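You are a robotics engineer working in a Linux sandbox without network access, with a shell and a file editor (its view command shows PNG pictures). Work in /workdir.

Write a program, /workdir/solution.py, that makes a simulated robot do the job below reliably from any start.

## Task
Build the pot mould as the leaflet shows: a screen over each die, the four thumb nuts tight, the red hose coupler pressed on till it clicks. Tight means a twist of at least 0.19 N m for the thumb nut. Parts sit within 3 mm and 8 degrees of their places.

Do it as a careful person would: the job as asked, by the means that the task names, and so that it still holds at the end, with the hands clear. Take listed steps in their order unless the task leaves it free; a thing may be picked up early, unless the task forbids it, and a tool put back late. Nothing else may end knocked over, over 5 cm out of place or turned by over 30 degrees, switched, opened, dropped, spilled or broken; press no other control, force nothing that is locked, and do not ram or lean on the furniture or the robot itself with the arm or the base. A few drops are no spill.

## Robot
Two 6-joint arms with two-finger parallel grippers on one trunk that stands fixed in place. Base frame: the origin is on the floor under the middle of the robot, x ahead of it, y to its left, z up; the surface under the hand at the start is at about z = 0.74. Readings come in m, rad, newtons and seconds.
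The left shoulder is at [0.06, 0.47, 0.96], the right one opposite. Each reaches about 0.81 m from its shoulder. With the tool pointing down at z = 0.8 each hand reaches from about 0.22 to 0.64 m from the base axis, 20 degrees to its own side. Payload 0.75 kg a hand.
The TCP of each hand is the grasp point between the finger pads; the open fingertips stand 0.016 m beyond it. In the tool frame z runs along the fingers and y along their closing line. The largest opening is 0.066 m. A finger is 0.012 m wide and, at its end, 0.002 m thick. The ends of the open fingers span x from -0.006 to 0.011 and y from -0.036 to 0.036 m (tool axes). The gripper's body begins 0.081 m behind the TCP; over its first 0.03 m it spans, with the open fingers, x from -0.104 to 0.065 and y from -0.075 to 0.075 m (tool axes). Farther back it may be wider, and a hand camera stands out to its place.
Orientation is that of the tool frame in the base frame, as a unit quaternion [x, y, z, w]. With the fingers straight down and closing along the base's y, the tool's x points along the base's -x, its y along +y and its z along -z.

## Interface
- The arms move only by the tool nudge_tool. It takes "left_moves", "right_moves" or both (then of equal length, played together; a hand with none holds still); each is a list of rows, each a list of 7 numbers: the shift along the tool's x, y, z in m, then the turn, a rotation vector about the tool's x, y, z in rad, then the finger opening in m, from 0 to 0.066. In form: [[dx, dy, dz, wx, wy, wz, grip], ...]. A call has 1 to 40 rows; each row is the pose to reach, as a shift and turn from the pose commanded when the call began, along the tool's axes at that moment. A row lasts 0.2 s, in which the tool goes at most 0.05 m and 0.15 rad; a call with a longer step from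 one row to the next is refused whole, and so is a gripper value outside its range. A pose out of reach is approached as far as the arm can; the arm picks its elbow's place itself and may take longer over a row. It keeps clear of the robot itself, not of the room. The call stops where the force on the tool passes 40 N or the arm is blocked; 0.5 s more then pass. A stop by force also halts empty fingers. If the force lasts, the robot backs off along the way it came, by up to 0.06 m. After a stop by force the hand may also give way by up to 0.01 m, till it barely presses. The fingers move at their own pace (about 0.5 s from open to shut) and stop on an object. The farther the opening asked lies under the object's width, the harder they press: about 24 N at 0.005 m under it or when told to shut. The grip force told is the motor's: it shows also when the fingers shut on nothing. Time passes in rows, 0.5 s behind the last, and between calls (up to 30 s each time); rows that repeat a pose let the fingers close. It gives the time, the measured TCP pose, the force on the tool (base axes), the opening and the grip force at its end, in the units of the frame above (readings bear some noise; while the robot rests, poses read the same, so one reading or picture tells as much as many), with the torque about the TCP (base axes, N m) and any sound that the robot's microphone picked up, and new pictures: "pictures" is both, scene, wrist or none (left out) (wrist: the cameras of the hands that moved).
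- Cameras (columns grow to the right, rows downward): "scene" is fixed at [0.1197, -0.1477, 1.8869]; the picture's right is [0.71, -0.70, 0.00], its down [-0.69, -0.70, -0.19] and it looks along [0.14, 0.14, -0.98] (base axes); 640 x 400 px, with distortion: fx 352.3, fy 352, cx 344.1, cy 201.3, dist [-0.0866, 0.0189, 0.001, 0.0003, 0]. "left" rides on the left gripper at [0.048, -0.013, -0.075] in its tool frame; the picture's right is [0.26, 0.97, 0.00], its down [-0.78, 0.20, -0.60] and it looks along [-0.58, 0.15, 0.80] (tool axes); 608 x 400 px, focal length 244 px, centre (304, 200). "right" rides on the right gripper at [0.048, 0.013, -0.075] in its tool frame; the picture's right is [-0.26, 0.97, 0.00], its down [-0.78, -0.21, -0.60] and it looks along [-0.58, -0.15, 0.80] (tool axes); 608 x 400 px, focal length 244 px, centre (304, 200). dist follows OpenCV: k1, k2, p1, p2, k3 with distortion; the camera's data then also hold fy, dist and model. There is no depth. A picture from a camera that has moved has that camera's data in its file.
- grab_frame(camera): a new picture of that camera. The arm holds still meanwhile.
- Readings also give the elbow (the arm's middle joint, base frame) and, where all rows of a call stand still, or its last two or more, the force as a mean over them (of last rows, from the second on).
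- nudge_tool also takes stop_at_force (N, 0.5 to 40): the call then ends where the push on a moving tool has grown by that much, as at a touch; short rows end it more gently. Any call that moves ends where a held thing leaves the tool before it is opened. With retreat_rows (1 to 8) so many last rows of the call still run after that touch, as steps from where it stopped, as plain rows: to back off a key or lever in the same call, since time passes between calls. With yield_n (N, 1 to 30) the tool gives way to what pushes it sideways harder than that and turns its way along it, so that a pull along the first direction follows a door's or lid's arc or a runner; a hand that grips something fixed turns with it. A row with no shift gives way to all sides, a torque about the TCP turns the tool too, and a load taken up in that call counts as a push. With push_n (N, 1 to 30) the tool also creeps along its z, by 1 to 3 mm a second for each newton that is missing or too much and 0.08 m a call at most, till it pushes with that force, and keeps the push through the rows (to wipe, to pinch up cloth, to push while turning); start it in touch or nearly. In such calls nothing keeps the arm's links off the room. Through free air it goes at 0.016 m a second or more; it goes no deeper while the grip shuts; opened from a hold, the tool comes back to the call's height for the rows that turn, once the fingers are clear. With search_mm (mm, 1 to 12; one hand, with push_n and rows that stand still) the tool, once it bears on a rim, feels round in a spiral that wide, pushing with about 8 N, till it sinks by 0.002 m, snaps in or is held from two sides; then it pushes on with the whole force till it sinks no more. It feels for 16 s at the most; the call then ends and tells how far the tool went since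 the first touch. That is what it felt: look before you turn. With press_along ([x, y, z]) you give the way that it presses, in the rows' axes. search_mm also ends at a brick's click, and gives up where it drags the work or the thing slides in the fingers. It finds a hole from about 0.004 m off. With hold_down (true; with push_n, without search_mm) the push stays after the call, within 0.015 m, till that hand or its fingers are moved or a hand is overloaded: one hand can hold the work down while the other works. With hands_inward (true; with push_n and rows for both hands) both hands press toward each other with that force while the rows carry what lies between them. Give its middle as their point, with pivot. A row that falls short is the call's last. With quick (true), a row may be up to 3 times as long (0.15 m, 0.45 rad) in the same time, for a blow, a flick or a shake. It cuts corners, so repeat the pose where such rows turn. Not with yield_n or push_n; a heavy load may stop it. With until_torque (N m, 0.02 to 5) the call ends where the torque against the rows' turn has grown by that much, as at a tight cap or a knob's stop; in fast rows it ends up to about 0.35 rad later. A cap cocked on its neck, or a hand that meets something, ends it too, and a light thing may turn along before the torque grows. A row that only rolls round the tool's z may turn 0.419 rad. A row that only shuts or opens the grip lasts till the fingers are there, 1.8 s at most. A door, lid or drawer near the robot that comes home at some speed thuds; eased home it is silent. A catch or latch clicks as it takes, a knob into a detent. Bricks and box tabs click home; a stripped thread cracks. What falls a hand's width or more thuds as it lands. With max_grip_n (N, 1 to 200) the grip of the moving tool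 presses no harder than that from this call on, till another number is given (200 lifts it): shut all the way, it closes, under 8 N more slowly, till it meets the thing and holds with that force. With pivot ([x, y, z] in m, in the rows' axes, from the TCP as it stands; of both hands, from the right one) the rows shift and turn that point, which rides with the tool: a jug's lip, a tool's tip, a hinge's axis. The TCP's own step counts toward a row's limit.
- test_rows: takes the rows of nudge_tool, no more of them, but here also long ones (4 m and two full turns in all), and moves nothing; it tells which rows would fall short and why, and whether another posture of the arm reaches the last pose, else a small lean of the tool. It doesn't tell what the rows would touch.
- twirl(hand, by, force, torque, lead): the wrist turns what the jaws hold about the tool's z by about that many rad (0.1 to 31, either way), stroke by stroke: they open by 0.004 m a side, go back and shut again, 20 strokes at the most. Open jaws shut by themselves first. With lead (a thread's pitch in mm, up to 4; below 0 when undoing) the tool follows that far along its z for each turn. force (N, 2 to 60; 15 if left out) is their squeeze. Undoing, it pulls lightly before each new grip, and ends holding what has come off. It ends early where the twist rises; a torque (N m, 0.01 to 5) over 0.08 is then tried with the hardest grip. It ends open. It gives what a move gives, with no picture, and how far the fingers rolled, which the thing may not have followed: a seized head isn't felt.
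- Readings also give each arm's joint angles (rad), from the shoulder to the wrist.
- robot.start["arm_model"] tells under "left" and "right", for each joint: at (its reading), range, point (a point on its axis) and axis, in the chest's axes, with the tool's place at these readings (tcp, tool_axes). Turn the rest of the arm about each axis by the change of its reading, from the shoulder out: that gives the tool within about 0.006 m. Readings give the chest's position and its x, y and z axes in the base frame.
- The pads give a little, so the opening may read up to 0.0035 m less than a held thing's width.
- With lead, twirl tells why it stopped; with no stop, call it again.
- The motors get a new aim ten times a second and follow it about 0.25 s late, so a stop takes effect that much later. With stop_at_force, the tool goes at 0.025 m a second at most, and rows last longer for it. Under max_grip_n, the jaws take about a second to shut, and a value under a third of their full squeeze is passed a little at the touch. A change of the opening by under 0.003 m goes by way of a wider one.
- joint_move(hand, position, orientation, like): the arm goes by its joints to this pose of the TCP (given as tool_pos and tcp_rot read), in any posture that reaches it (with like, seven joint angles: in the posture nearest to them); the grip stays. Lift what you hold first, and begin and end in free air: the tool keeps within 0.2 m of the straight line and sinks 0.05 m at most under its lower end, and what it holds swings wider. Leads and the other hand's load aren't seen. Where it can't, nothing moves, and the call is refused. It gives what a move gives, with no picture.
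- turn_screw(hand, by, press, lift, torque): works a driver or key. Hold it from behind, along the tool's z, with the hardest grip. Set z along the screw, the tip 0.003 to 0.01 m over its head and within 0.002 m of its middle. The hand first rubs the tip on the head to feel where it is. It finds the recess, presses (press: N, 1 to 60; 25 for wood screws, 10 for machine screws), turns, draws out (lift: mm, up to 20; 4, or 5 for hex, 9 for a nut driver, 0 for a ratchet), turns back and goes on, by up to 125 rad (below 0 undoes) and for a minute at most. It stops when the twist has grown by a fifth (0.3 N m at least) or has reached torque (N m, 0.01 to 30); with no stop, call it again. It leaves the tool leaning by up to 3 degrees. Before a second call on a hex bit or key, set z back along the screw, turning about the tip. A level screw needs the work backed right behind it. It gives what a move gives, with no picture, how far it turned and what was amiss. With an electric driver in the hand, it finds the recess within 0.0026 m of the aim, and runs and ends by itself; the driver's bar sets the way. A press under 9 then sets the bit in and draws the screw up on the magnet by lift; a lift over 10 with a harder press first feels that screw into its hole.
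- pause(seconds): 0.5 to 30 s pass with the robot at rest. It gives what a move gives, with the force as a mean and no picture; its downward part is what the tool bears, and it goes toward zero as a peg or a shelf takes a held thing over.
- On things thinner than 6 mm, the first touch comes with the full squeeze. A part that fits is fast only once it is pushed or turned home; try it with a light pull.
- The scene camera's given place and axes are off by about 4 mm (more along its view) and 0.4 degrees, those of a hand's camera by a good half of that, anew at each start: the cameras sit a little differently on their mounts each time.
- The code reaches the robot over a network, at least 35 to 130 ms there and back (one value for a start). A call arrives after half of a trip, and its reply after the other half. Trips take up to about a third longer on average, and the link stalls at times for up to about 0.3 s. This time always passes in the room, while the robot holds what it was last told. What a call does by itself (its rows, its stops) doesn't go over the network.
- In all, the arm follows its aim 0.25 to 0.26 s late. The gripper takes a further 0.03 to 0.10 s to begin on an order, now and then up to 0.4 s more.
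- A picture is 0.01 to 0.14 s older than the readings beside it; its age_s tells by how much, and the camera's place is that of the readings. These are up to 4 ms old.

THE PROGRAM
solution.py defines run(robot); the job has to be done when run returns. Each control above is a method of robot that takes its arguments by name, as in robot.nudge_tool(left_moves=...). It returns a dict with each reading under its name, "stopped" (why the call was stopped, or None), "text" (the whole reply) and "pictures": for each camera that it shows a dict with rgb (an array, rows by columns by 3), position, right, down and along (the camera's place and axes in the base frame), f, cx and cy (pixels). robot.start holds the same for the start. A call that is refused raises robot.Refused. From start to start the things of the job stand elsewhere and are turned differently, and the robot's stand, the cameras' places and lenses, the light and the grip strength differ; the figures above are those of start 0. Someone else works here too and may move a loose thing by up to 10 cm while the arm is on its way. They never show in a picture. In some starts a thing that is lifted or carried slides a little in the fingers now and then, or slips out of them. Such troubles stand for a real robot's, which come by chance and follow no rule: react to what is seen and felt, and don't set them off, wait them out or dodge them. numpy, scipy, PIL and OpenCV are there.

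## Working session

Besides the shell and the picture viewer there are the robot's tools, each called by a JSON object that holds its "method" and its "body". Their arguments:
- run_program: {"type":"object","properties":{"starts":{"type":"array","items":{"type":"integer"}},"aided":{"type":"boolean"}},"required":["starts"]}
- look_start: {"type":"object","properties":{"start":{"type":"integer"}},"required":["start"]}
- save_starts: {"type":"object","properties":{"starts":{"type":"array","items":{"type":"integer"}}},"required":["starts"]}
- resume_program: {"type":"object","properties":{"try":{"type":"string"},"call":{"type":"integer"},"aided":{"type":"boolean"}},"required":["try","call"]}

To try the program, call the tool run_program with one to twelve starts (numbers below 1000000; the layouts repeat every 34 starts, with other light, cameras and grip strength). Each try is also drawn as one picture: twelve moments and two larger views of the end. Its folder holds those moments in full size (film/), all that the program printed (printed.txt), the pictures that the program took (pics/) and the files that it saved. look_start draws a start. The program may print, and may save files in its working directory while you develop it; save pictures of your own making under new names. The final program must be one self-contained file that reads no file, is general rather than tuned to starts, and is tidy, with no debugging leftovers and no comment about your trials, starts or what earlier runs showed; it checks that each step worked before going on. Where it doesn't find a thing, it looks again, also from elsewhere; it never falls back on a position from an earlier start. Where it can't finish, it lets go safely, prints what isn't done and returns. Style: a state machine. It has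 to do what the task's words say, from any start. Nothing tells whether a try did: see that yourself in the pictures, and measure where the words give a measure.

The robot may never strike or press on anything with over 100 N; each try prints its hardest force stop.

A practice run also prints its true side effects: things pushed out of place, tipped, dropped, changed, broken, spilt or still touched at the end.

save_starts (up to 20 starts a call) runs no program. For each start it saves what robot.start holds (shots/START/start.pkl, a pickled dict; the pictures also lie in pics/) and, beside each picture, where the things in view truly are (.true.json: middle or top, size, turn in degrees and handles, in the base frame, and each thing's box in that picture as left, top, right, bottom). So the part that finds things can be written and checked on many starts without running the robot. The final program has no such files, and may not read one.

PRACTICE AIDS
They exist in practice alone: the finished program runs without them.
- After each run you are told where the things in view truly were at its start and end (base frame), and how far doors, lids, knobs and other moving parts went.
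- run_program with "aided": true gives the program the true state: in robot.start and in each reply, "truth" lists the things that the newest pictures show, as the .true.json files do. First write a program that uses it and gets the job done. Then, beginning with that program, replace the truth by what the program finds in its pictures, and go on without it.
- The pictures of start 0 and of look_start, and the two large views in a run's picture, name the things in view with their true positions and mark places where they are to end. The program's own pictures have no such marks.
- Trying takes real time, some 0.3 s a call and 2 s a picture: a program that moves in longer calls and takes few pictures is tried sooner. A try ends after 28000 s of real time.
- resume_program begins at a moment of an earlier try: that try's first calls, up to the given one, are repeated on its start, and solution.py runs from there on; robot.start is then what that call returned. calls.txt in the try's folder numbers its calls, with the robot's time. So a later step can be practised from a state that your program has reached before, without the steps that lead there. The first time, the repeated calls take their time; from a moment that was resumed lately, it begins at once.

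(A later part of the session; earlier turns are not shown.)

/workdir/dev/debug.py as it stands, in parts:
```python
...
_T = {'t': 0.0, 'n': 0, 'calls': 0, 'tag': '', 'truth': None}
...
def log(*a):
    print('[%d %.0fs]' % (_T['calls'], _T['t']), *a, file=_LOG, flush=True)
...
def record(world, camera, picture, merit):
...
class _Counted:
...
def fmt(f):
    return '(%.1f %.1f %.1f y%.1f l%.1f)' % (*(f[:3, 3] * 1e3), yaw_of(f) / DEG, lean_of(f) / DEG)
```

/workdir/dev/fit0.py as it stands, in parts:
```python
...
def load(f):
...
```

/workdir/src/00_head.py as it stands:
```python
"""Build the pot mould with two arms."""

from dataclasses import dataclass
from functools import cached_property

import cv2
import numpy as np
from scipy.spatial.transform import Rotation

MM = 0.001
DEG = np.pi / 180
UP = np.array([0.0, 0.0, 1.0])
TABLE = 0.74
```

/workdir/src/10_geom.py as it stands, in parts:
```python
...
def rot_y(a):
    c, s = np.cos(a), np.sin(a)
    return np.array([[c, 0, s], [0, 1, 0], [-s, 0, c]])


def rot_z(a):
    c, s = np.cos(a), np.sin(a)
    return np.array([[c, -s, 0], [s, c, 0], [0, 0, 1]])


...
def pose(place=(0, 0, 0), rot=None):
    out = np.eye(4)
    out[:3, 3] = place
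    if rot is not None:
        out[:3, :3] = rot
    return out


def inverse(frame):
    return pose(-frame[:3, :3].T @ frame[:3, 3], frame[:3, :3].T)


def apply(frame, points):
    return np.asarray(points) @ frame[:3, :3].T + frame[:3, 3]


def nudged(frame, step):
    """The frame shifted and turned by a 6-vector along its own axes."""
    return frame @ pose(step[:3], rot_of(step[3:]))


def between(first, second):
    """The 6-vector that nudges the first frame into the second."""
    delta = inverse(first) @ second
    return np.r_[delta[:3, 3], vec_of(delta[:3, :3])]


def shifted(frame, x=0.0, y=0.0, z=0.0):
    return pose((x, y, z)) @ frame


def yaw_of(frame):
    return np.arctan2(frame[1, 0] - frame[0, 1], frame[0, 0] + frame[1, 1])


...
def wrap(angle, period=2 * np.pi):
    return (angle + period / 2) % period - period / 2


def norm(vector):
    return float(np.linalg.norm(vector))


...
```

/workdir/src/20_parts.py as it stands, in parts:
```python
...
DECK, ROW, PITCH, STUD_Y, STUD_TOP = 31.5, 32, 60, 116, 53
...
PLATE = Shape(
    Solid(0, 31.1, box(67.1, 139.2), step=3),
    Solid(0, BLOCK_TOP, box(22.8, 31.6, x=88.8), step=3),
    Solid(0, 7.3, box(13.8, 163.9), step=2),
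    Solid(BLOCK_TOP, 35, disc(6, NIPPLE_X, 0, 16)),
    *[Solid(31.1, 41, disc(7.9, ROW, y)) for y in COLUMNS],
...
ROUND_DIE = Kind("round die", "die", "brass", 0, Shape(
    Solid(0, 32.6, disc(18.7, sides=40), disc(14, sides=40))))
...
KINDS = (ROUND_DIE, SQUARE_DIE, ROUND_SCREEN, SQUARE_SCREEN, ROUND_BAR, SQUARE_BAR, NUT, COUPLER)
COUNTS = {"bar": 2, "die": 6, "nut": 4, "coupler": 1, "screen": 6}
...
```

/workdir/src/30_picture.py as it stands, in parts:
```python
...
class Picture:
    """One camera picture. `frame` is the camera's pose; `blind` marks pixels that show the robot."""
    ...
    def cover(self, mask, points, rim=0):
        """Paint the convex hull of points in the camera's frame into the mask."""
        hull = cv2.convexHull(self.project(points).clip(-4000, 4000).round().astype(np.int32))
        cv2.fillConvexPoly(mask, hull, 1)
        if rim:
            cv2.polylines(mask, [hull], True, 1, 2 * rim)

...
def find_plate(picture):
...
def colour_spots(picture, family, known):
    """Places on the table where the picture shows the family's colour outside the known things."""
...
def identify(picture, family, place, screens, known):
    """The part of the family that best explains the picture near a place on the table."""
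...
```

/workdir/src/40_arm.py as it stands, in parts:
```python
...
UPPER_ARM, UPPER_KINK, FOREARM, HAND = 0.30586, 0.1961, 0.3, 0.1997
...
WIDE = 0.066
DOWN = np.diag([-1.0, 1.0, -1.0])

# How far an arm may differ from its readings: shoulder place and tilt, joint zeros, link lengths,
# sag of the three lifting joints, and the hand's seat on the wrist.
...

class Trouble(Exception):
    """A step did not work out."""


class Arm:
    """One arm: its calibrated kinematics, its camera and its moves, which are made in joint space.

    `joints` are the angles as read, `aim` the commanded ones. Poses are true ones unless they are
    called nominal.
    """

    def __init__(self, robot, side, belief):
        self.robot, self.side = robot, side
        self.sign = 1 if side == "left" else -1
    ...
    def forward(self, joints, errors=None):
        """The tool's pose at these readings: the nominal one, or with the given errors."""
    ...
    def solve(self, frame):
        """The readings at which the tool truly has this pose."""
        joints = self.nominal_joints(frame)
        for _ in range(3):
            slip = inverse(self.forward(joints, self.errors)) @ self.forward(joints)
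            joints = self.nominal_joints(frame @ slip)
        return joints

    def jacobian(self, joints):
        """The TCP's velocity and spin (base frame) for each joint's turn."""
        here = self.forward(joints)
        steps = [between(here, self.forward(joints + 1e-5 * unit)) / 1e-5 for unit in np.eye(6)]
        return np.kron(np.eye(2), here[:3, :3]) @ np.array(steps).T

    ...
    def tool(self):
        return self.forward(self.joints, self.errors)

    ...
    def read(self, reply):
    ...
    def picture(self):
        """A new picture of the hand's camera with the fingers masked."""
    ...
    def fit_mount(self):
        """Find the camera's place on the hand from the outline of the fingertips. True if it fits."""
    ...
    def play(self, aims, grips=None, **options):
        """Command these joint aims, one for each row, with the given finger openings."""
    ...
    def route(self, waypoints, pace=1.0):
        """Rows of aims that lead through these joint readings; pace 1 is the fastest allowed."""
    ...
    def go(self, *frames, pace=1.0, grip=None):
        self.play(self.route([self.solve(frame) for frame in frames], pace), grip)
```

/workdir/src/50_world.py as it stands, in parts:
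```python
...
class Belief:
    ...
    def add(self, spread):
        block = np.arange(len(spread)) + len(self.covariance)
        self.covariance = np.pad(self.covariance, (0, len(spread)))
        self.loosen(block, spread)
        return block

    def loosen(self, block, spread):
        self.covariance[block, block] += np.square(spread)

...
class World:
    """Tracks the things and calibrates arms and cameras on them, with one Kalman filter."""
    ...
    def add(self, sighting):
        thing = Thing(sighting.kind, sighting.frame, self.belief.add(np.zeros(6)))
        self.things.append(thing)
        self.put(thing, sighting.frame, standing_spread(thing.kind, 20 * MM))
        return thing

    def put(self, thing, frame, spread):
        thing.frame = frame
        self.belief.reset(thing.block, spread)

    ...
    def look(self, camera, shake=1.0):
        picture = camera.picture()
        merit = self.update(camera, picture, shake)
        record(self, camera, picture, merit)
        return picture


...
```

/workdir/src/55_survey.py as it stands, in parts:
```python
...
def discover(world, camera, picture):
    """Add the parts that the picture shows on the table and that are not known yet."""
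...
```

```bash
cd /workdir && cat src/50_world.py src/55_survey.py dev/debug.py dev/exp2.py dev/build.sh
```

```text
# ---------------------------------------------------------------------------------------------
# What is believed about the cameras, the arms and the things
# ---------------------------------------------------------------------------------------------

class Belief:
    """The joint covariance of everything that is estimated; each owner keeps its own mean."""

    def __init__(self):
        self.covariance = np.zeros((0, 0))

    def add(self, spread):
        block = np.arange(len(spread)) + len(self.covariance)
        self.covariance = np.pad(self.covariance, (0, len(spread)))
        self.loosen(block, spread)
        return block

    def loosen(self, block, spread):
        self.covariance[block, block] += np.square(spread)

    def reset(self, block, spread):
        self.covariance[block] = self.covariance[:, block] = 0
        self.loosen(block, spread)


class SceneCamera:
    def __init__(self, robot, belief):
        self.robot = robot
        self.given = Picture(robot.start["pictures"]["scene"]).frame
        self.block = belief.add([4 * MM, 4 * MM, 8 * MM] + [0.35 * DEG] * 3)
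        self.errors = np.zeros(6)
        self.held = None

    def camera_frame(self, errors):
        return nudged(self.given, errors)

    def picture(self):
        picture = Picture(self.robot.grab_frame(camera="scene")["pictures"]["scene"])
        picture.frame = self.camera_frame(self.errors)
        return picture


class Thing:
    """A part. Its `frame` is in the base frame, or in the tool's while an arm holds it."""

    def __init__(self, kind, frame, block):
        self.kind, self.frame, self.block = kind, frame, block
        self.sure = kind.family not in ("die", "screen")    # is it known whether it is round or square?
        self.slot = None
        self.quality = self.share = 0.0                     # in the last picture
        self.failures = 0

    @property
    def place(self):
        return self.frame[:3, 3]


def adjoint(frame):
    """Turns a nudge of a frame's child into the same motion as a nudge of the frame itself."""
    rot = frame[:3, :3]
    return np.block([[rot, np.cross(frame[:3, 3], rot.T).T], [np.zeros((3, 3)), rot]])


class World:
    """Tracks the things and calibrates arms and cameras on them, with one Kalman filter."""

    def __init__(self, robot):
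        self.belief = Belief()
        self.arms = [Arm(robot, side, self.belief) for side in ("left", "right")]
        self.scene = SceneCamera(robot, self.belief)
        self.shake = self.belief.add(np.zeros(6))
        self.things = []
        self.plate = None

    def add(self, sighting):
        thing = Thing(sighting.kind, sighting.frame, self.belief.add(np.zeros(6)))
        self.things.append(thing)
        self.put(thing, sighting.frame, standing_spread(thing.kind, 20 * MM))
        return thing

    def put(self, thing, frame, spread):
        thing.frame = frame
        self.belief.reset(thing.block, spread)

    def standing(self):
        return [thing for thing in self.things if all(thing is not arm.held for arm in self.arms)]

    def in_view(self, camera, picture):
        """The things that may show in the picture, with their poses in the camera's frame."""
        found = {}
        for thing in self.standing():
            relative = inverse(picture.frame) @ thing.frame
            corners = apply(relative, thing.kind.shape.corners)
            pixels = picture.project(corners[corners[:, 2] > 0.01])
            if ((pixels > 0) & (pixels < picture.size)).all(1).any():
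                found[thing] = relative
        if camera.held:
            found[camera.held] = inverse(camera.mount) @ camera.held.frame
        return found

    @staticmethod
    def screens(view, thing=None):
        """The shapes in view that may hide the thing, or all of them."""
        def overlaps(other):
            a, b = view[thing][:3, 3], view[other][:3, 3]
            widths = sum(1.3 * np.hypot(t.kind.radius, t.kind.height) / norm(view[t][:3, 3]) for t in (thing, other))
            return norm(a / norm(a) - b / norm(b)) < widths
        return [(other.kind.shape, relative) for other, relative in view.items()
                if other is not thing and (thing is None or overlaps(other))]

    def contours(self, camera, picture):
        view = self.in_view(camera, picture)
        farthest = np.inf if camera is self.scene else 0.5
        found = {}
        for thing, relative in view.items():
            if norm(relative[:3, 3]) < farthest:
                contour = Contour(picture, thing.kind.shape, relative, self.screens(view, thing))
                if contour.amount > 6:
                    found[thing] = contour
        return found

    def turned_onto_edges(self, camera, picture, reach):
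        """Camera poses, turned by up to `reach`, at which the contours lie best on edges."""
        contours = self.contours(camera, picture)
        shifts = np.float32(level_grid(reach * picture.focal[0], 2)[:, :2])
        side = round(len(shifts) ** 0.5)
        found = []
        for roll in level_grid(reach, 1.2 * DEG)[:, 0][:2 * int(np.ceil(reach / (1.2 * DEG))) + 1]:
            frame, total = picture.frame @ pose(rot=rot_z(roll)), np.zeros(len(shifts))
            for thing, contour in contours.items():
                if thing is not camera.held:
                    pixels = np.float32(picture.project(apply(inverse(frame) @ thing.frame, contour.points)))
                    flat = np.float32((pixels - picture.centre) / picture.focal)
                    moved = pixels[:, None] + shifts + flat[:, None] * (flat @ shifts.T)[..., None]
                    total += contour.scores(moved) * contour.amount
            total = cv2.GaussianBlur(total.reshape(side, side), (0, 0), 1).ravel()
            right, down = shifts[total.argmax()] / picture.focal
            found.append((total.max(), frame @ pose(rot=rot_of((down, -right, 0)))))
        return [frame for _, frame in sorted(found, key=lambda entry: -entry[0])[:3]]

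    def update(self, camera, picture, shake=1.0):
        """Fit all that is believed to the picture. `shake` scales the hand's unmodelled error."""
        belief = self.belief
        belief.reset(self.shake, np.array([0.5 * MM] * 3 + [0.15 * DEG] * 3) * shake)
        for thing in self.things:
            thing.quality = thing.share = 0.0
        frame = picture.frame = camera.camera_frame(camera.errors)
        rates = np.zeros((6, len(belief.covariance)))
        rates[:, self.shake] = np.eye(6)
        for index, unit in zip(camera.block, np.eye(len(camera.block))):
            rates[:, index] = between(frame, camera.camera_frame(camera.errors + 1e-5 * unit)) / 1e-5
        doubt = rates @ belief.covariance @ rates.T
        turn_doubt = np.sqrt(np.linalg.eigvalsh(doubt[3:, 3:])[-1])
        starts = [frame]
        if turn_doubt > 0.6 * DEG:
            starts += self.turned_onto_edges(camera, picture, min(3 * turn_doubt, 10 * DEG))
        gain = belief.covariance @ rates.T @ np.linalg.inv(doubt)
        fits = [Fit(self, camera, picture, rates, gain @ between(frame, start)) for start in starts]
        fit = max(fits, key=lambda fit: fit.merit)
        fit.commit()
        return fit.merit

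    def look(self, camera, shake=1.0):
        picture = camera.picture()
        merit = self.update(camera, picture, shake)
        record(self, camera, picture, merit)
        return picture


class Fit:
    """One attempt to explain a picture by a change of all that the world believes."""

    GOOD = 0.4

    def __init__(self, world, camera, picture, camera_rates, change):
        self.world, self.camera, self.picture, self.change = world, camera, picture, change
        picture.frame = self.camera_frame()
        self.contours = world.contours(camera, picture)
        self.rates = {}
        for thing in self.contours:
            rates = -adjoint(inverse(thing.frame) @ picture.frame) @ camera_rates * (thing is not camera.held)
            rates[:, thing.block] = np.eye(6)
            self.rates[thing] = rates
        self.used = list(self.contours)
        for reach in (3, 2) if camera is world.scene else (8, 6, 5, 4, 3, 3, 2):
            self.step(reach)
        self.judge()
        self.used = [thing for thing in self.contours if self.qualities[thing] > self.GOOD * self.leniency(thing)]
        for reach in (2, 1.5):
            self.step(reach)
        self.judge()

    def leniency(self, thing):
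        return 0.6 if thing is self.world.plate else 1.0

    def camera_frame(self):
        frame = self.camera.camera_frame(self.camera.errors + self.change[self.camera.block])
        return nudged(frame, self.change[self.world.shake])

    def relatives(self, things):
        eye = inverse(self.camera_frame())
        return [(thing, (inverse(self.camera.mount) if thing is self.camera.held else eye)
                 @ nudged(thing.frame, self.change[thing.block])) for thing in things]

    def step(self, reach):
        covariance = self.world.belief.covariance
        self.information, pull = np.zeros_like(covariance), np.zeros(len(covariance))
        for thing, relative in self.relatives(self.used):
            matrix, vector = self.contours[thing].equations(relative, reach)
            rates = self.rates[thing]
            bias = 0.15 * MM + 0.15 * norm(relative[:3, 3]) / self.picture.focal[0]
            sight = relative[:3, :3].T @ relative[:3, 3] / thing.kind.radius
            doubt = np.diag([bias] * 3 + [bias / thing.kind.radius] * 3) ** 2
            doubt[:3, :3] += np.outer(sight, sight) * (bias * 0.7) ** 2
            discount = rates.T @ np.linalg.inv(np.eye(6) + matrix @ doubt)
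            self.information += discount @ matrix @ rates
            pull += discount @ (vector + matrix @ rates @ self.change)
        self.change = np.linalg.solve(np.eye(len(pull)) + covariance @ self.information, covariance @ pull)

    def judge(self):
        self.qualities = {thing: self.contours[thing].quality(relative)
                          for thing, relative in self.relatives(self.contours)}
        amounts = [contour.amount for contour in self.contours.values()]
        self.merit = float(np.dot(amounts, list(self.qualities.values())) / (sum(amounts) + 5))

    def commit(self):
        belief = self.world.belief
        for thing, contour in self.contours.items():
            thing.quality, thing.share = self.qualities[thing], contour.share
        self.picture.frame = self.camera_frame()
        for owner in (*self.world.arms, self.world.scene):
            owner.errors = owner.errors + self.change[owner.block]
        for thing in self.world.things:
            thing.frame = nudged(thing.frame, self.change[thing.block])
        after = np.linalg.solve(np.eye(len(self.change)) + belief.covariance @ self.information, belief.covariance)
        belief.covariance = (after + after.T) / 2


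def covered(picture, view):
    """Mask of the pixels that the things in view take up."""
    mask = np.zeros_like(picture.blind)
    for thing, relative in view.items():
        for solid in thing.kind.shape.solids:
            picture.cover(mask, apply(relative, solid.corners), rim=1)
    return mask


def missing(world, family):
    return COUNTS[family] - sum(thing.kind.family == family for thing in world.things)


def discover(world, camera, picture):
    """Add the parts that the picture shows on the table and that are not known yet."""
    added = 0
    for family in COUNTS:
        if missing(world, family) <= 0:
            continue
        view = world.in_view(camera, picture)
        known, screens = covered(picture, view), world.screens(view)
        spots = [spot for spot in colour_spots(picture, family, known)
                 if camera is world.scene or norm(spot - picture.frame[:3, 3]) < 0.55]
        for sighting in sorted((identify(picture, family, spot, screens, known) for spot in spots),
                               key=lambda sighting: -sighting.merit):
            if sighting.merit < (0.36 if camera is world.scene else 0.5) or missing(world, family) <= 0:
                break
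            if all(norm(sighting.frame[:3, 3] - thing.place) > (0.07 if family == "bar" else 0.025)
                   for thing in world.standing()):
                world.add(sighting)
                added += 1
                log("found", sighting.kind.name, fmt(sighting.frame), "%.2f" % sighting.merit)
    if added:
        world.update(camera, picture)
    return added


def hand_pose(place, yaw, tilt):
    """The tool at a place, its fingers leaning by `tilt` from straight down toward `yaw`."""
    return pose(place, rot_z(yaw) @ rot_y(-tilt) @ DOWN)


# ---- development only
import time as _time, pickle as _pickle
np.set_printoptions(linewidth=220, suppress=True, precision=2)
_T = {'t': 0.0, 'n': 0, 'calls': 0, 'tag': '', 'truth': None}
_KNOWN = {'stopped','text','time_s','chest position','chest axes','truth','pictures'}
_LOG = open('log.txt', 'w')
def log(*a):
    print('[%d %.0fs]' % (_T['calls'], _T['t']), *a, file=_LOG, flush=True)
def note(arm, reply):
    _T['t'] = reply['time_s']
    extra = {k: v for k, v in reply.items() if k not in _KNOWN and not k.startswith(('left_', 'right_')) and 'allow a turn' not in k}
    if extra or reply['stopped']: log('  NOTE', arm.side, reply['stopped'], extra)
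def record(world, camera, picture, merit):
    _T['n'] += 1
    sc = 2
    im = cv2.resize(picture.rgb[:, :, ::-1], None, fx=sc, fy=sc, interpolation=cv2.INTER_CUBIC)
    view = world.in_view(camera, picture)
    for thing, c in world.contours(camera, picture).items():
        u = ((picture.project(apply(view[thing], c.points)) + .5) * sc - .5).round().astype(int)
        col = (0, 0, 255) if thing.quality > .4 else (255, 0, 255)
        for x, y in u: im[y:y + 2, x:x + 1] = col
        cv2.putText(im, '%d' % (thing.quality * 100), tuple(int(a) for a in u.max(0)), 0, .5, (0, 255, 255), 1)
    cs, _ = cv2.findContours(picture.blind, cv2.RETR_LIST, cv2.CHAIN_APPROX_SIMPLE)
    cv2.drawContours(im, [c * sc for c in cs], -1, (0, 120, 0), 1)
    name = 'v%04d_%s' % (_T['calls'], getattr(camera, 'side', 'scene')[0])
    cv2.imwrite(name + '.jpg', im, [cv2.IMWRITE_JPEG_QUALITY, 88])
    sh = between(camera.camera_frame(camera.errors), picture.frame)
    bad = ['%s%d:%.2f/%.2f' % (t.kind.family, world.things.index(t), t.quality, t.share) for t in world.things if t.share > .3 and t.quality < .4]
    log('  look', name, 'merit %.2f' % merit, 'shake %.1fmm %.2fdeg' % (norm(sh[:3]) * 1e3, norm(sh[3:]) / DEG), *bad)
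class _Counted:
    def __init__(s, r): s.r = r
    def __getattr__(s, k):
        v = getattr(s.r, k)
        if not callable(v) or k == 'Refused': return v
        def f(**kw):
            _T['calls'] += 1
            o = v(**kw)
            if o.get('truth'): _T['truth'] = o['truth']
            return o
        return f
def fmt(f):
    return '(%.1f %.1f %.1f y%.1f l%.1f)' % (*(f[:3, 3] * 1e3), yaw_of(f) / DEG, lean_of(f) / DEG)


def park(arm):
    arm.play(arm.route([np.array([arm.sign*1.0,-0.45,1.9,0,1.6,0])]))
def boot(robot):
    w=World(robot)
    for a in w.arms:
        park(a)
    pic=w.scene.picture();w.plate=w.add(find_plate(pic));discover(w,w.scene,pic);record(w,w.scene,pic,0)
    for a in w.arms:
        P=w.plate.place;ok=False
        for k,(dy,t,z) in enumerate([(0,10,.92),(-80,0,.88),(80,0,.88),(0,30,.87),(160,-20,.88)]):
            h=a.heading(P);d=min(norm((P-a.shoulder)[:2])-.03,.57+.2*np.sin(t*DEG)*np.cos(dy*DEG))
            a.go(hand_pose([*(a.shoulder[:2]+d*np.array([np.cos(h),np.sin(h)])),z],h+dy*DEG,t*DEG));a.play([a.aim])
            ok=ok or a.fit_mount()
            w.look(a)
        log(a.errors*1e3);park(a)
    log('plate',fmt(w.plate.frame))
    for t in w.things:log(t.kind.name,fmt(t.frame))
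    return w
def run(robot):
    robot=_Counted(robot);w=boot(robot);rng=np.random.default_rng(0)
    A,B=w.arms
    a=np.array([1,-1,1,1,1,1.])*.001
    for p0,t in(([.5,.1,.86],15),([.53,0,.86],25)):
      A.go(hand_pose(p0,-45*DEG,t*DEG));log(A.joints)
      for seq in [[0,0],[0,25,-22,19,-16,13,-10,0],[0,18,18,-14,-14,11,11,-9,-9,0],[0,-30,-30,-20,-10,0,0],[0,20,-19,18,-17,16,-15,14,-13,12,-11,10,-9,8,-7,0]]:
        E=[];D=[]
        for i in range(7):
            f=hand_pose(p0+rng.uniform(-.008,.008,3),(-45+rng.uniform(-4,4))*DEG,t*DEG);q=A.solve(f)
            A.play([q+k*a for k in seq]);E.append((A.joints-q)*1e3);D.append((A.tool-f)[:3,3]*1e3)
        log(seq,np.mean(E,0).round(1),np.std(E,0).round(1),np.std(D,0))
    A.go(hand_pose([.45,.12,.95],-90*DEG,0))
    B.go(hand_pose([.42,-.12,1.0],80*DEG,60*DEG))
    for y in(-180,-90,0):
        A.go(hand_pose([.45,.12,.95],y*DEG,0));A.play([A.aim]);p=B.picture();_pickle.dump((p.rgb,inverse(A.tool)@p.frame),open('hand%d.pkl'%-y,'wb'))
#!/bin/bash
# build.sh [experiment.py]: development build
cd /workdir
if [ -n "$1" ]; then cat src/00_head.py dev/debug.py src/[1-8]*.py "$@" > solution.py; else cat src/00_head.py dev/debug.py src/[1-9]*.py > solution.py; fi
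(cd tmp; python3 -c "exec(open('../solution.py').read())")
```

```bash
cd /workdir && ls runs runs/007_start0 runs/007_start0/film start0/pics; cat runs/007_start0/log.txt | head -80; cat dev/show.py
```

```text
runs:
002_start1
003_start10
005_start4
006_start4
007_start0

runs/007_start0:
calls.txt
film
film.png
hand0.pkl
hand180.pkl
hand90.pkl
log.txt
pics
printed.txt
solution.py
v0003_s.jpg
v0007_l.jpg
v0010_l.jpg
v0014_l.jpg
v0017_l.jpg
v0021_l.jpg
v0026_r.jpg
v0029_r.jpg
v0033_r.jpg
v0036_r.jpg
v0040_r.jpg

runs/007_start0/film:
00_0s.png
01_19s.png
02_36s.png
03_54s.png
04_71s.png
05_90s.png
06_108s.png
07_131s.png
08_160s.png
09_193s.png
10_231s.png
11_271s.png

start0/pics:
000_left.json
000_left.png
000_right.json
000_right.png
000_scene.json
000_scene.png
[3 8s] found square-hole bar (563.9 -221.8 740.0 y21.1 l0.0) 0.80
[3 8s] found round-hole bar (580.1 443.8 740.0 y132.1 l0.0) 0.74
[3 8s] found square die (333.1 556.6 740.0 y26.8 l0.0) 0.69
[3 8s] found square die (459.7 250.4 740.0 y-0.9 l0.0) 0.67
[3 8s] found square die (392.4 268.2 740.0 y14.0 l0.0) 0.67
[3 8s] found round die (583.2 216.6 740.0 y0.0 l0.0) 0.62
[3 8s] found round die (259.7 329.6 740.0 y-0.0 l0.0) 0.58
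[3 8s] found square die (368.6 384.0 740.0 y32.1 l0.0) 0.52
[3 8s] found thumb nut (317.4 -67.5 740.0 y0.0 l0.0) 0.74
[3 8s] found thumb nut (559.2 88.7 740.0 y-0.0 l0.0) 0.74
[3 8s] found thumb nut (322.6 60.8 740.0 y0.0 l0.0) 0.68
[3 8s] found thumb nut (316.4 238.9 740.0 y0.0 l0.0) 0.66
[3 8s] found hose coupler (255.2 9.3 740.0 y-0.0 l0.0) 0.40
[3 8s] found square screen (267.7 -363.2 740.0 y80.3 l0.0) 0.69
[3 8s] found square screen (265.9 -220.1 740.0 y18.5 l0.0) 0.69
[3 8s] found round screen (278.2 -458.2 740.0 y0.0 l0.0) 0.68
[3 8s] found square screen (345.3 -193.8 740.0 y75.6 l0.0) 0.65
[3 8s] found round screen (357.9 -377.4 740.0 y0.0 l0.0) 0.51
[3 8s] found round screen (450.7 -389.1 740.0 y0.0 l0.0) 0.39
[3 8s]   look v0003_s merit 0.00 shake 0.0mm 0.01deg screen19:0.38/1.00
[6 20s] mount left 0.98 [-0.06  0.54  0.89  0.91  0.18 -3.6 ]
[7 20s]   look v0007_l merit 0.73 shake 0.1mm 0.02deg
[10 26s]   look v0010_l merit 0.72 shake 0.1mm 0.06deg
[14 32s]   look v0014_l merit 0.75 shake 0.4mm 0.13deg
[17 36s]   look v0017_l merit 0.73 shake 0.3mm 0.06deg
[21 42s]   look v0021_l merit 0.70 shake 0.4mm 0.12deg
[21 42s] [ -8.9    3.25  -2.55   0.59  -1.18   2.89  -5.75  -6.07 -44.69 -29.76  55.32  -0.84  -0.56   0.21  -1.56  -2.3   -0.49  -0.37   0.25   1.2    1.65]
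[25 54s] mount right 0.99 [-1.39 -0.67  6.04 -0.69  0.15 -2.53]
[26 54s]   look v0026_r merit 0.74 shake 0.1mm 0.02deg
[29 60s]   look v0029_r merit 0.68 shake 0.1mm 0.03deg
[33 67s]   look v0033_r merit 0.73 shake 0.3mm 0.08deg die8:0.26/0.50
[36 71s]   look v0036_r merit 0.70 shake 0.3mm 0.08deg
[40 77s]   look v0040_r merit 0.73 shake 0.1mm 0.09deg
[40 77s] [ -5.44  -3.1   -1.77  -0.62  -0.97  -5.46  -1.67   0.21  30.44 -30.    26.25  -0.83  -0.51  -3.08  -0.12   0.44  -0.34   0.05   0.34   0.43  -2.15]
[42 85s] plate (442.7 29.9 740.0 y0.2 l0.0)
[42 85s] base plate (442.7 29.9 740.0 y0.2 l0.0)
[42 85s] square-hole bar (574.1 -225.1 740.0 y21.1 l0.0)
[42 85s] round-hole bar (591.4 442.4 740.0 y132.1 l0.0)
[42 85s] square die (343.8 554.3 740.0 y25.2 l0.0)
[42 85s] square die (469.6 249.1 740.0 y-2.5 l0.0)
[42 85s] square die (402.1 266.6 740.0 y15.2 l0.0)
[42 85s] round die (594.5 215.2 740.0 y0.0 l0.0)
[42 85s] round die (269.1 327.5 740.0 y-0.0 l0.0)
[42 85s] square die (378.2 382.0 740.0 y31.9 l0.0)
[42 85s] thumb nut (326.6 -69.1 740.0 y0.0 l0.0)
[42 85s] thumb nut (570.2 86.9 740.0 y-0.0 l0.0)
[42 85s] thumb nut (332.2 59.5 740.0 y0.0 l0.0)
[42 85s] thumb nut (326.3 238.3 740.0 y0.0 l0.0)
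[42 85s] hose coupler (262.8 5.5 740.0 y-0.0 l0.0)
[42 85s] square screen (276.6 -364.4 740.0 y81.2 l0.0)
[42 85s] square screen (275.4 -221.1 740.0 y17.9 l0.0)
[42 85s] round screen (287.1 -459.9 740.0 y0.0 l0.0)
[42 85s] square screen (355.2 -195.4 740.0 y74.1 l0.0)
[42 85s] round screen (367.2 -379.3 740.0 y0.0 l0.0)
[42 85s] round screen (450.7 -389.1 740.0 y0.0 l0.0)
[43 90s] [-0.69  0.73  1.16  0.    1.05  0.06]
[50 97s] [0, 0] [-3.  14.9 -0.3 -6.7  1.4  3.8] [ 5.6 12.2  8.7  3.4  3.   8. ] [2.2  2.29 4.83]
[57 113s] [0, 25, -22, 19, -16, 13, -10, 0] [-0.6 11.8 -5.8 -9.9  4.9  1.6] [1.2 3.3 2.9 1.  4.5 1.2] [0.7  0.9  1.62]
[64 131s] [0, 18, 18, -14, -14, 11, 11, -9, -9, 0] [-3.  14.4 -9.3 -9.4  7.6  2.8] [1.2 3.  3.2 1.7 3.9 1.2] [0.45 1.03 1.41]
[71 145s] [0, -30, -30, -20, -10, 0, 0] [ -6.3  27.3 -13.9 -10.7   7.   -2.9] [1.4 0.9 2.4 2.3 1.5 3.3] [0.71 0.46 0.44]
[78 171s] [0, 20, -19, 18, -17, 16, -15, 14, -13, 12, -11, 10, -9, 8, -7, 0] [ -0.6  12.2 -10.2  -9.1   8.7   3.1] [1.6 3.2 2.  1.9 2.5 1.8] [1.07 0.68 2.3 ]
[79 172s] [-0.79  1.07  0.55  0.03  1.14 -0.04]
[86 179s] [0, 0] [ -1.1  40.  -40.4  -5.   26.3   1.5] [ 5.7 14.2 13.6  4.4 14.3  8.7] [3.82 2.37 8.7 ]
[93 195s] [0, 25, -22, 19, -16, 13, -10, 0] [ -0.9  43.6 -68.9  -7.2  37.1   2. ] [ 0.5 15.7 30.8  2.3 15.6  1.3] [1.05 0.76 3.76]
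[100 213s] [0, 18, 18, -14, -14, 11, 11, -9, -9, 0] [ -3.7  38.9 -52.1  -9.8  30.1   0.1] [ 1.2 13.9 20.7  1.6 11.4  2.5] [1.08 0.75 3.74]
[107 227s] [0, -30, -30, -20, -10, 0, 0] [ -5.2  48.6 -47.8  -9.3  25.7  -2.3] [ 0.7  8.7 17.3  1.5 11.3  1.2] [0.85 0.51 1.97]
[109 233s]   NOTE left None {'left hand out of reach, approached as far as the arm can': 'row 7 (row 7: joint 2 at its end (1 is at the shoulder); short by 0.01 m and 0.017 rad)'}
[114 252s] [0, 20, -19, 18, -17, 16, -15, 14, -13, 12, -11, 10, -9, 8, -7, 0] [ -4.2  29.5 -24.1 -10.3  14.3  -2.4] [ 1.6 18.6 38.6  2.  25.   4.1] [1.35 1.44 4.71]
import sys,cv2,numpy as np
# usage: show.py out cols scale rot files...
out,cols,sc,rot=sys.argv[1],int(sys.argv[2]),float(sys.argv[3]),int(sys.argv[4])
ims=[]
for f in sys.argv[5:]:
    im=cv2.imread(f)
    if rot: im=im[::-1,::-1]
    im=cv2.resize(im,None,fx=sc,fy=sc,interpolation=cv2.INTER_CUBIC if sc>1 else cv2.INTER_AREA)
    cv2.putText(im,f.split('/')[-1][:-4],(5,16),0,0.55,(0,255,255),1)
    ims.append(im)
h=max(i.shape[0] for i in ims);w=max(i.shape[1] for i in ims)
ims=[np.pad(i,((0,h-i.shape[0]),(0,w-i.shape[1]),(0,0))) for i in ims]
while len(ims)%cols: ims.append(ims[0]*0)
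cv2.imwrite(out,np.vstack([np.hstack(ims[i:i+cols]) for i in range(0,len(ims),cols)]))
```

View /workdir/start0/pics/000_scene.png

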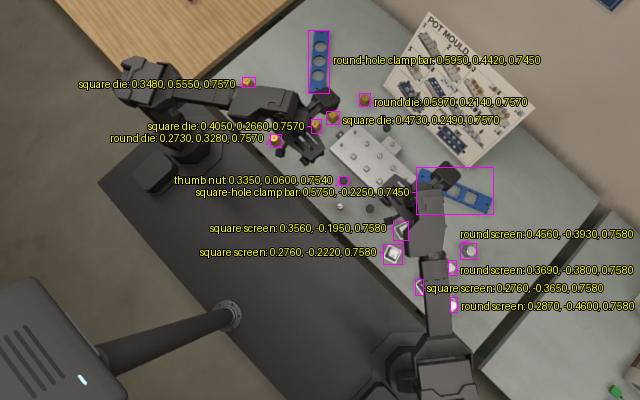

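View /workdir/runs/007_start0/v0017_l.jpg

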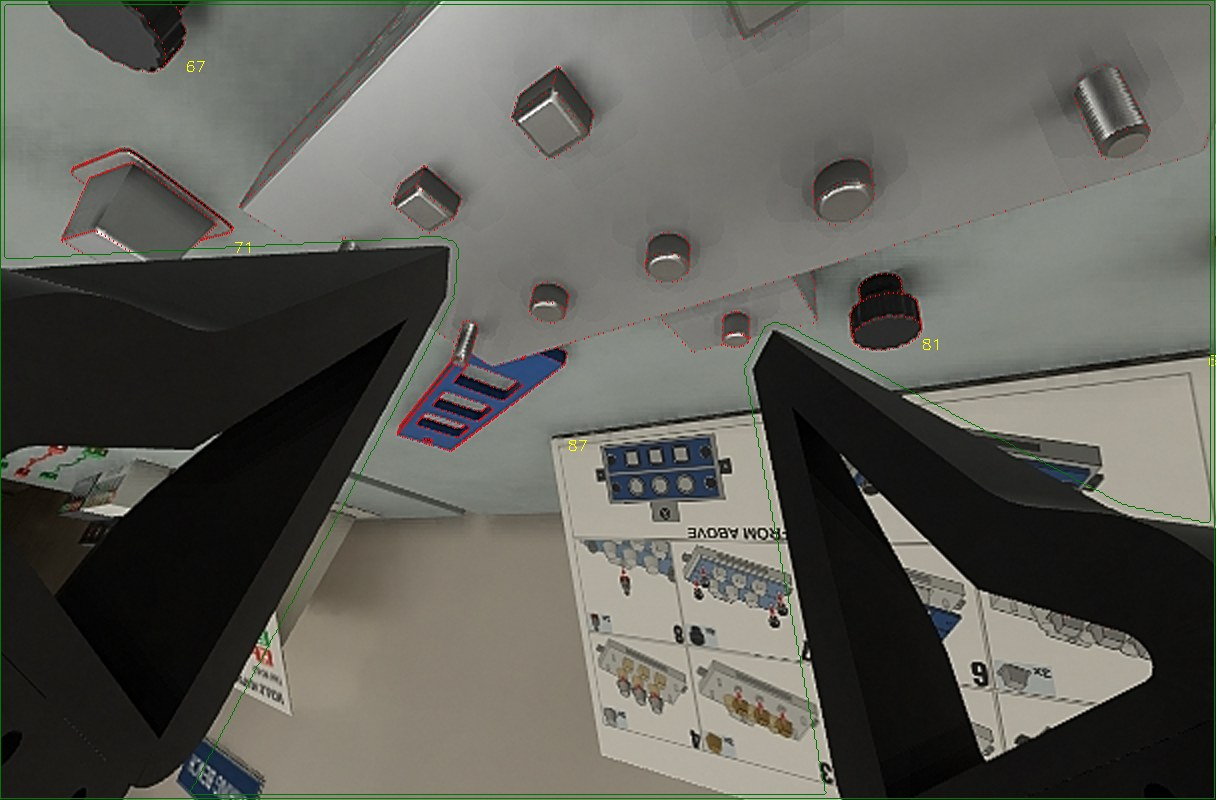

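```bash
cd /workdir && cat dev/t_det.py; ls shots | head -50 | tr '\n' ' '; ls shots/0 shots/0/pics; python3 - <<'E'
import json,glob
f=sorted(glob.glob('shots/0/pics/*true.json'))[-1]
d=json.load(open(f));print(json.dumps(d)[:900])
E
cat runs/007_start0/calls.txt | head -5 | cut -c1-250
```

```text
import sys,pickle,json,glob,time
for f in ['00_head','10_geom','20_parts','30_picture']:exec(open(f'/workdir/src/{f}.py').read())
np.set_printoptions(linewidth=200,suppress=True,precision=3)
for s in sys.argv[1:]:
    t=time.time();d=pickle.load(open(f'shots/{s}/start.pkl','rb'));pic=Picture(d['pictures']['scene'])
    th={}
    for f in glob.glob(f'shots/{s}/pics/*.true.json'):
        for x in json.load(open(f))['things']:th[tuple(x['centre'])]=x
    p=find_plate(pic);known=np.zeros_like(pic.blind);I=inverse(pic.frame)
    for so in PLATE.solids:pic.cover(known,apply(I@p.frame,so.corners),1)
    scr=[(PLATE,I@p.frame)];out=''
    for fam in COUNTS:
        S=sorted([identify(pic,fam,pl,scr,known) for pl in colour_spots(pic,fam,known)],key=lambda s:-s.merit);K=[]
        out+=' |'+fam[0]
        for x in S:
            if x.merit<.3 or any(norm(x.frame[:2,3]-k.frame[:2,3])<(.08 if fam=='bar' else .03) for k in K):continue
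            K.append(x);n=min(th.values(),key=lambda t:norm(x.frame[:2,3]-t['centre'][:2]));e=norm(x.frame[:2,3]-n['centre'][:2])
            out+=' %d%s'%(x.merit*100,'?' if e>.025 else '' if n['name'][:5]==x.kind.name[:5] else 'X')
            if x.merit>.5:
                for so in x.kind.shape.solids:pic.cover(known,apply(I@x.frame,so.corners),1)
    print(s,p.frame[:2,3],'%.1f %.2f'%(yaw_of(p.frame)/DEG,p.merit),n['foot_top_z'][0],out,'%.0fs'%(time.time()-t),flush=True)
0 1 10 11 113 12 13 14 15 16 17 18 19 2 20 21 22 23 24 25 26 27 28 29 3 30 31 32 33 34 35 36 4 45 5 6 7 79 8 9 shots/0:
pics
start.pkl

shots/0/pics:
000_left.json
000_left.png
000_left.true.json
000_right.json
000_right.png
000_right.true.json
000_scene.json
000_scene.png
000_scene.true.json
{"time_s": 0.0, "things": [{"name": "round die", "centre": [0.597, 0.214, 0.757], "size": [0.037, 0.037, 0.034], "yaw": -51.0, "tilt": 0, "foot_top_z": [0.74, 0.774], "box": [359, 93, 370, 106]}, {"name": "round screen", "centre": [0.287, -0.46, 0.758], "size": [0.05, 0.05, 0.037], "yaw": -173.0, "tilt": 0, "foot_top_z": [0.74, 0.777], "box": [450, 297, 457, 312]}, {"name": "round die", "centre": [0.383, 0.383, 0.757], "size": [0.037, 0.037, 0.034], "yaw": 14.0, "tilt": 0, "foot_top_z": [0.74, 0.774]}, {"name": "round screen", "centre": [0.456, -0.393, 0.758], "size": [0.05, 0.05, 0.037], "yaw": -97.0, "tilt": 0, "foot_top_z": [0.74, 0.777], "box": [460, 243, 476, 259]}, {"name": "round die", "centre": [0.273, 0.328, 0.757], "size": [0.037, 0.037, 0.034], "yaw": -56.0, "tilt": 0, "foot_top_z": [0.74, 0.774], "box": [270, 134, 281, 147]}, {"name": "round screen", "centre": [0.369, -0.38, 
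1 4.2 s nudge_tool
2 8.2 s nudge_tool
3 8.2 s grab_frame
4 18.7 s nudge_tool
5 19.5 s nudge_tool
```

```bash
cd /workdir && cat > dev/layouts.py <<'E'
import sys,pickle,json,glob,time
for f in ['00_head','10_geom','20_parts','30_picture']:exec(open(f'/workdir/src/{f}.py').read())
L={}
for s in range(34):
    d=pickle.load(open(f'shots/{s}/start.pkl','rb'));pic=Picture(d['pictures']['scene'])
    th={}
    for f in glob.glob(f'shots/{s}/pics/*.true.json'):
        for x in json.load(open(f))['things']:th[tuple(x['centre'])]=x
    p=find_plate(pic);known=np.zeros_like(pic.blind);I=inverse(pic.frame)
    for so in PLATE.solids:pic.cover(known,apply(I@p.frame,so.corners),1)
    scr=[(PLATE,I@p.frame)]
    T=[(x['name'].replace(' clamp',''),x['centre'][0],x['centre'][1],x['yaw']+(90 if 'bar' in x['name'] else 0)) for x in th.values()]
    for fam in ('nut','coupler'):
        for x in sorted([identify(pic,fam,pl,scr,known) for pl in colour_spots(pic,fam,known)],key=lambda s:-s.merit):
            if x.merit>.33 and sum(t[0]==x.kind.name for t in T)<COUNTS[fam] and all(np.hypot(t[1]-x.frame[0,3],t[2]-x.frame[1,3])>.025 for t in T):
                T.append((x.kind.name,x.frame[0,3],x.frame[1,3],0))
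    L[s]=(p.frame,T)
    n=apply(p.frame,[.094,0,0])
    print(s,p.frame[:2,3].round(3),'%.1f'%(yaw_of(p.frame)/DEG),len(T),'nipple %.3f'%np.hypot(n[0]-.06,.47-abs(n[1])),'studs',[round(float(np.hypot(q[0]-.06,.47-abs(q[1]))),3) for q in apply(p.frame,[[.032,.116,0],[.032,-.116,0]])],set(t[0] for t in T)-set(k.name for k in KINDS),flush=True)
pickle.dump(L,open('tmp/layouts.pkl','wb'))
E
OMP_NUM_THREADS=1 timeout 570 python3 dev/layouts.py
```

```text
0 [0.431 0.031] 0.5 19 nipple 0.639 studs [0.516, 0.559] set()
1 [ 0.49  -0.026] -0.6 18 nipple 0.686 studs [0.6, 0.566] set()
2 [0.5   0.081] 1.4 18 nipple 0.659 studs [0.542, 0.645] set()
3 [0.483 0.021] 0.4 18 nipple 0.684 studs [0.563, 0.591] set()
4 [ 0.501 -0.063] 0.2 19 nipple 0.673 studs [0.63, 0.556] set()
5 [0.493 0.034] 0.2 19 nipple 0.684 studs [0.564, 0.607] set()
6 [ 0.494 -0.065] -0.2 18 nipple 0.665 studs [0.627, 0.548] set()
7 [ 0.441 -0.018] 0.2 19 nipple 0.656 studs [0.555, 0.533] set()
8 [ 0.492 -0.077] -0.5 18 nipple 0.656 studs [0.634, 0.54] set()
9 [ 0.502 -0.019] 0.0 18 nipple 0.700 studs [0.603, 0.58] set()
10 [0.54  0.032] 0.3 19 nipple 0.722 studs [0.604, 0.641] set()
11 [ 0.5   -0.016] 0.6 19 nipple 0.702 studs [0.598, 0.582] set()
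12 [ 0.508 -0.018] -0.0 18 nipple 0.705 studs [0.608, 0.586] set()
13 [0.498 0.082] -0.1 18 nipple 0.659 studs [0.544, 0.641] set()
14 [ 0.482 -0.029] 0.1 19 nipple 0.679 studs [0.594, 0.559] set()
15 [ 0.453 -0.064] 0.4 18 nipple 0.634 studs [0.595, 0.515] set()
16 [0.549 0.019] -0.1 19 nipple 0.737 studs [0.62, 0.641] set()
17 [0.503 0.086] 0.0 19 nipple 0.660 studs [0.545, 0.648] set()
18 [0.554 0.025] 0.1 18 nipple 0.737 studs [0.62, 0.648] set()
19 [0.485 0.086] 0.2 19 nipple 0.646 studs [0.53, 0.635] set()
20 [0.553 0.035] 0.5 18 nipple 0.730 studs [0.613, 0.654] set()
21 [ 0.488 -0.017] 0.3 17 nipple 0.691 studs [0.591, 0.571] set()
22 [0.486 0.072] 0.2 18 nipple 0.655 studs [0.538, 0.626] set()
23 [ 0.541 -0.071] 0.1 19 nipple 0.700 studs [0.666, 0.586] set()
24 [ 0.495 -0.162] -0.2 19 nipple 0.612 studs [0.631, 0.504] set()
25 [ 0.451 -0.017] 0.2 19 nipple 0.664 studs [0.562, 0.542] set()
26 [ 0.492 -0.117] -0.0 19 nipple 0.633 studs [0.659, 0.521] set()
27 [0.491 0.181] 0.4 19 nipple 0.599 studs [0.493, 0.616] set()
28 [0.501 0.084] -0.3 18 nipple 0.660 studs [0.546, 0.644] set()
29 [0.496 0.186] 0.2 18 nipple 0.602 studs [0.497, 0.616] set()
30 [ 0.489 -0.017] -0.6 18 nipple 0.691 studs [0.593, 0.57] set()
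31 [0.493 0.074] 0.1 18 nipple 0.659 studs [0.543, 0.632] set()
32 [ 0.485 -0.029] -0.7 18 nipple 0.680 studs [0.597, 0.559] set()
33 [ 0.487 -0.019] 0.2 18 nipple 0.689 studs [0.591, 0.569] set()
```

```bash
cd /workdir && python3 - <<'E'
import re
s=open('src/55_survey.py').read()
s=s[:s.index('def hand_pose')]
open('src/55_survey.py','w').write(s)
s=open('src/40_arm.py').read()
s=s.replace('''class Trouble(Exception):
    """A step did not work out."""
''','''class Trouble(Exception):
    """A step did not work out."""


def hand_pose(place, yaw, tilt):
    """The tool with its fingertips at a place, leaning by `tilt` from straight down toward `yaw`."""
    return pose(place, rot_z(yaw) @ rot_y(-tilt) @ DOWN) @ pose(-PINCH)


def hand_angles(frame):
    yaw = np.arctan2(-frame[0, 1], frame[1, 1])
    return yaw, np.arctan2(-frame[2, 0], -frame[2, 2])
''')
s=s.replace('''DOWN = np.diag([-1.0, 1.0, -1.0])
''','''DOWN = np.diag([-1.0, 1.0, -1.0])
PINCH = np.array([3.5, 0, 12]) * MM        # where the fingertips meet a part, in the tool frame
''')
s+='''    def path(self, first, last):
        """Joint readings that swing the hand evenly from one pose to another."""
        def polar(frame):
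            wrist = apply(frame, -HAND * UP)
            yaw, tilt = hand_angles(frame)
            heading = self.heading(wrist)
            return heading, norm((wrist - self.shoulder)[:2]), wrist[2], wrap(yaw - heading), tilt
        frames = []
        for heading, radius, height, turn, tilt in np.linspace(polar(first), polar(last), 5)[1:-1]:
            wrist = np.r_[self.shoulder[:2], height] + rot_z(heading)[:, 0] * radius
            frames.append(hand_pose(wrist, heading + turn, tilt) @ pose(PINCH + HAND * UP))
        return [self.solve(frame) for frame in frames + [last]]

    def travel(self, frame, pace=1.0):
        self.play(self.route(self.path(self.tool, frame), pace))

    def settle(self, frame, tolerance=0.6 * MM, tries=4):
        """Bring the hand to rest at a pose, each joint coming from the same side every time."""
        goal = self.solve(frame)
        run_up = np.array([-16, -34, -20, -10, 14, -16]) * 1e-3
        for _ in range(tries):
            aim = goal - self.droop
            self.play(self.route([goal + run_up]) + [aim + k * run_up for k in (1, 2 / 3, 1 / 3, 0, 0)])
            self.droop = self.joints - aim
            miss = apply(self.tool, PINCH) - apply(frame, PINCH)
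            log("  settle", miss * 1e3, self.droop * 1e3)
            if norm(miss * (1, 1, 0.5)) < tolerance:
                break


'''
s=s.replace("pace), grip)\n\n\n    def path","pace), grip)\n\n    def path")
open('src/40_arm.py','w').write(s)
E
cat > dev/exp_base.py <<'E'
def park(arm):
    arm.play(arm.route([np.array([arm.sign*1.0,-0.45,1.9,0,1.6,0])]))
def boot(robot,sides=('left','right')):
    w=World(robot)
    for a in w.arms:
        park(a)
    pic=w.scene.picture();w.plate=w.add(find_plate(pic));discover(w,w.scene,pic);record(w,w.scene,pic,0)
    for a in w.arms:
        if a.side not in sides:continue
        P=w.plate.place;ok=False
        for k,(dy,t,z) in enumerate([(0,10,.91),(-80,0,.87),(80,0,.87),(0,30,.86),(160,-20,.87)]):
            h=a.heading(P);d=min(norm((P-a.shoulder)[:2])-.03,.57+.2*np.sin(t*DEG)*np.cos(dy*DEG))
            a.go(hand_pose([*(a.shoulder[:2]+d*np.array([np.cos(h),np.sin(h)])),z],h+dy*DEG,t*DEG));a.play([a.aim])
            ok=ok or a.fit_mount()
            w.look(a)
        log(a.errors*1e3)
        if len(sides)>1:park(a)
    for i,t in enumerate(w.things):log(i,t.kind.name,fmt(t.frame))
    return w
def near(w,x,y):return min(w.things,key=lambda t:norm(t.place[:2]-(x,y)))
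def truth(p):
    T=_T['truth'] or []
    if isinstance(T,dict):T=T['things']
    if T:
        t=min(T,key=lambda t:norm(np.array(t['centre'])-p));return (t['name'],t['centre'],t['yaw'],t['tilt'],t['foot_top_z'])
def st(a):return 'tip %s F %s M %s open %.1f sq %.1f'%(apply(a.tool,PINCH)*1e3,a.force,a.moment,a.opening*1e3,a.squeeze)
def line(a,f,step,grip=None,**o):
    f0=a.forward(a.aim+a.droop,a.errors);d=between(f0,f);n=max(1,int(np.ceil(norm(d[:3])/step)))
    a.play([a.solve(nudged(f0,d*k/n))-a.droop for k in range(1,n+1)],grip,**o)
def pick(w,a,t,yaw,tilt,h,off=0,opening=.05,lift=.11):
    G=lambda:hand_pose(apply(t.frame,[0,off,h]),yaw+(yaw_of(t.frame) if t.kind.folds else 0),tilt)
    a.grip=opening;a.travel(shifted(G(),z=.1));w.look(a);log('seen',t.kind.name,fmt(t.frame),t.quality)
    a.settle(shifted(G(),z=t.kind.height-h+.02),2*MM);w.look(a);log('seen',fmt(t.frame),t.quality,truth(t.place))
    a.settle(shifted(G(),z=t.kind.height-h+.01))
    line(a,G(),.006);log('down',st(a),apply(G(),PINCH)*1e3)
    a.play([a.aim],0);log('shut',st(a))
    a.held=t;w.put(t,inverse(a.tool)@t.frame,np.array([1.5*MM]*3+[3*DEG]*2+[3*DEG if t.kind.folds else 0]))
    f0=t.frame;line(a,shifted(G(),z=lift),.02);log('up',st(a));w.look(a);log('held',between(f0,t.frame)*1e3,t.quality,fmt(a.tool@t.frame),truth((a.tool@t.frame)[:3,3]))
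def over(w,a,goal,yaw,hover):
    t=a.held
    def G():
        g=goal()
        c=[g@pose(rot=rot_z(k))@inverse(t.frame) for k in np.arange(t.kind.folds or 720)*2*np.pi/(t.kind.folds or 720)]
        return min(c,key=lambda f:abs(wrap(hand_angles(f)[0]-yaw)))
    a.travel(shifted(G(),z=.075),.7);a.settle(shifted(G(),z=hover+.008),2*MM);f0=t.frame;w.look(a);log('held',between(f0,t.frame)*1e3,t.quality)
    a.settle(shifted(G(),z=hover));w.look(a);log('over',fmt(inverse(goal())@a.tool@t.frame),truth((a.tool@t.frame)[:3,3]))
    return G()
def place(w,a,goal,yaw,hover,zs,opening=None,err=(0,0)):
    t=a.held;G=over(w,a,lambda:shifted(goal(),*err),yaw,hover)
    for z in zs:
        line(a,shifted(G,z=z*MM),.003);log('lower',z,fmt(inverse(goal())@a.tool@t.frame),st(a))
    f0=t.frame;w.belief.loosen(t.block,[MM]*3+[2*DEG]*2+[0]);w.look(a);log('held',between(f0,t.frame)*1e3,t.quality,fmt(inverse(goal())@a.tool@t.frame))
    release(w,a,goal,G,opening)
def release(w,a,goal,G,opening=None):
    t=a.held
    line(a,G,.01);a.play([a.aim],opening or a.opening+.012);a.held=None;w.put(t,goal(),[2*MM]*3+[DEG]*2+[3*DEG if t.kind.folds else 0])
    line(a,shifted(G,z=.04),.015);w.look(a);log('placed',fmt(inverse(goal())@t.frame),t.quality,truth(t.place+[0,0,.017]))
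    line(a,shifted(G,z=.08),.03)
def slot(w,x,y,z=DECK):return lambda:w.plate.frame@pose(np.array([x,y,z])*MM)
E
cat > dev/exp3.py <<'E'
def run(robot):
    robot=_Counted(robot);w=boot(robot,['left']);A,B=w.arms
    t=near(w,.378,.382);t.kind=ROUND_DIE
    pick(w,A,t,-30*DEG,0,.02);place(w,A,slot(w,ROW,60),-45*DEG,.02,[12,8,4,0,-5,-10])
    pick(w,A,near(w,.595,.215),-25*DEG,30*DEG,.022);place(w,A,slot(w,ROW,0),-45*DEG,.02,[12,8,4,0,-5,-10])
    pick(w,A,near(w,.47,.249),0,20*DEG,.022);place(w,A,slot(w,-ROW,0),0,.02,[12,8,4,0,-5,-10])
    pick(w,A,near(w,.402,.266),0,0,.015);place(w,A,slot(w,-ROW,60),0,.02,[12,8,4,0,-5,-10,-20],err=(.0015,0))
    A.go(hand_pose([.48,.1,.88],-45*DEG,15*DEG));q=A.aim.copy();a=np.array([1,1,1,1,1,1.])*.001
    for k in [-40,-20,-10,0,2,4,6,8,9,10,11,8,4,0,-3,-6,-9,-12,-16,-20,-24,-28]:
        A.play([q+k*a]);log(k,(A.joints-q)*1e3,A.jacobian(A.joints).T@np.r_[A.force,A.moment])
E
dev/build.sh dev/exp_base.py dev/exp3.py
```

```text
(no output)
```

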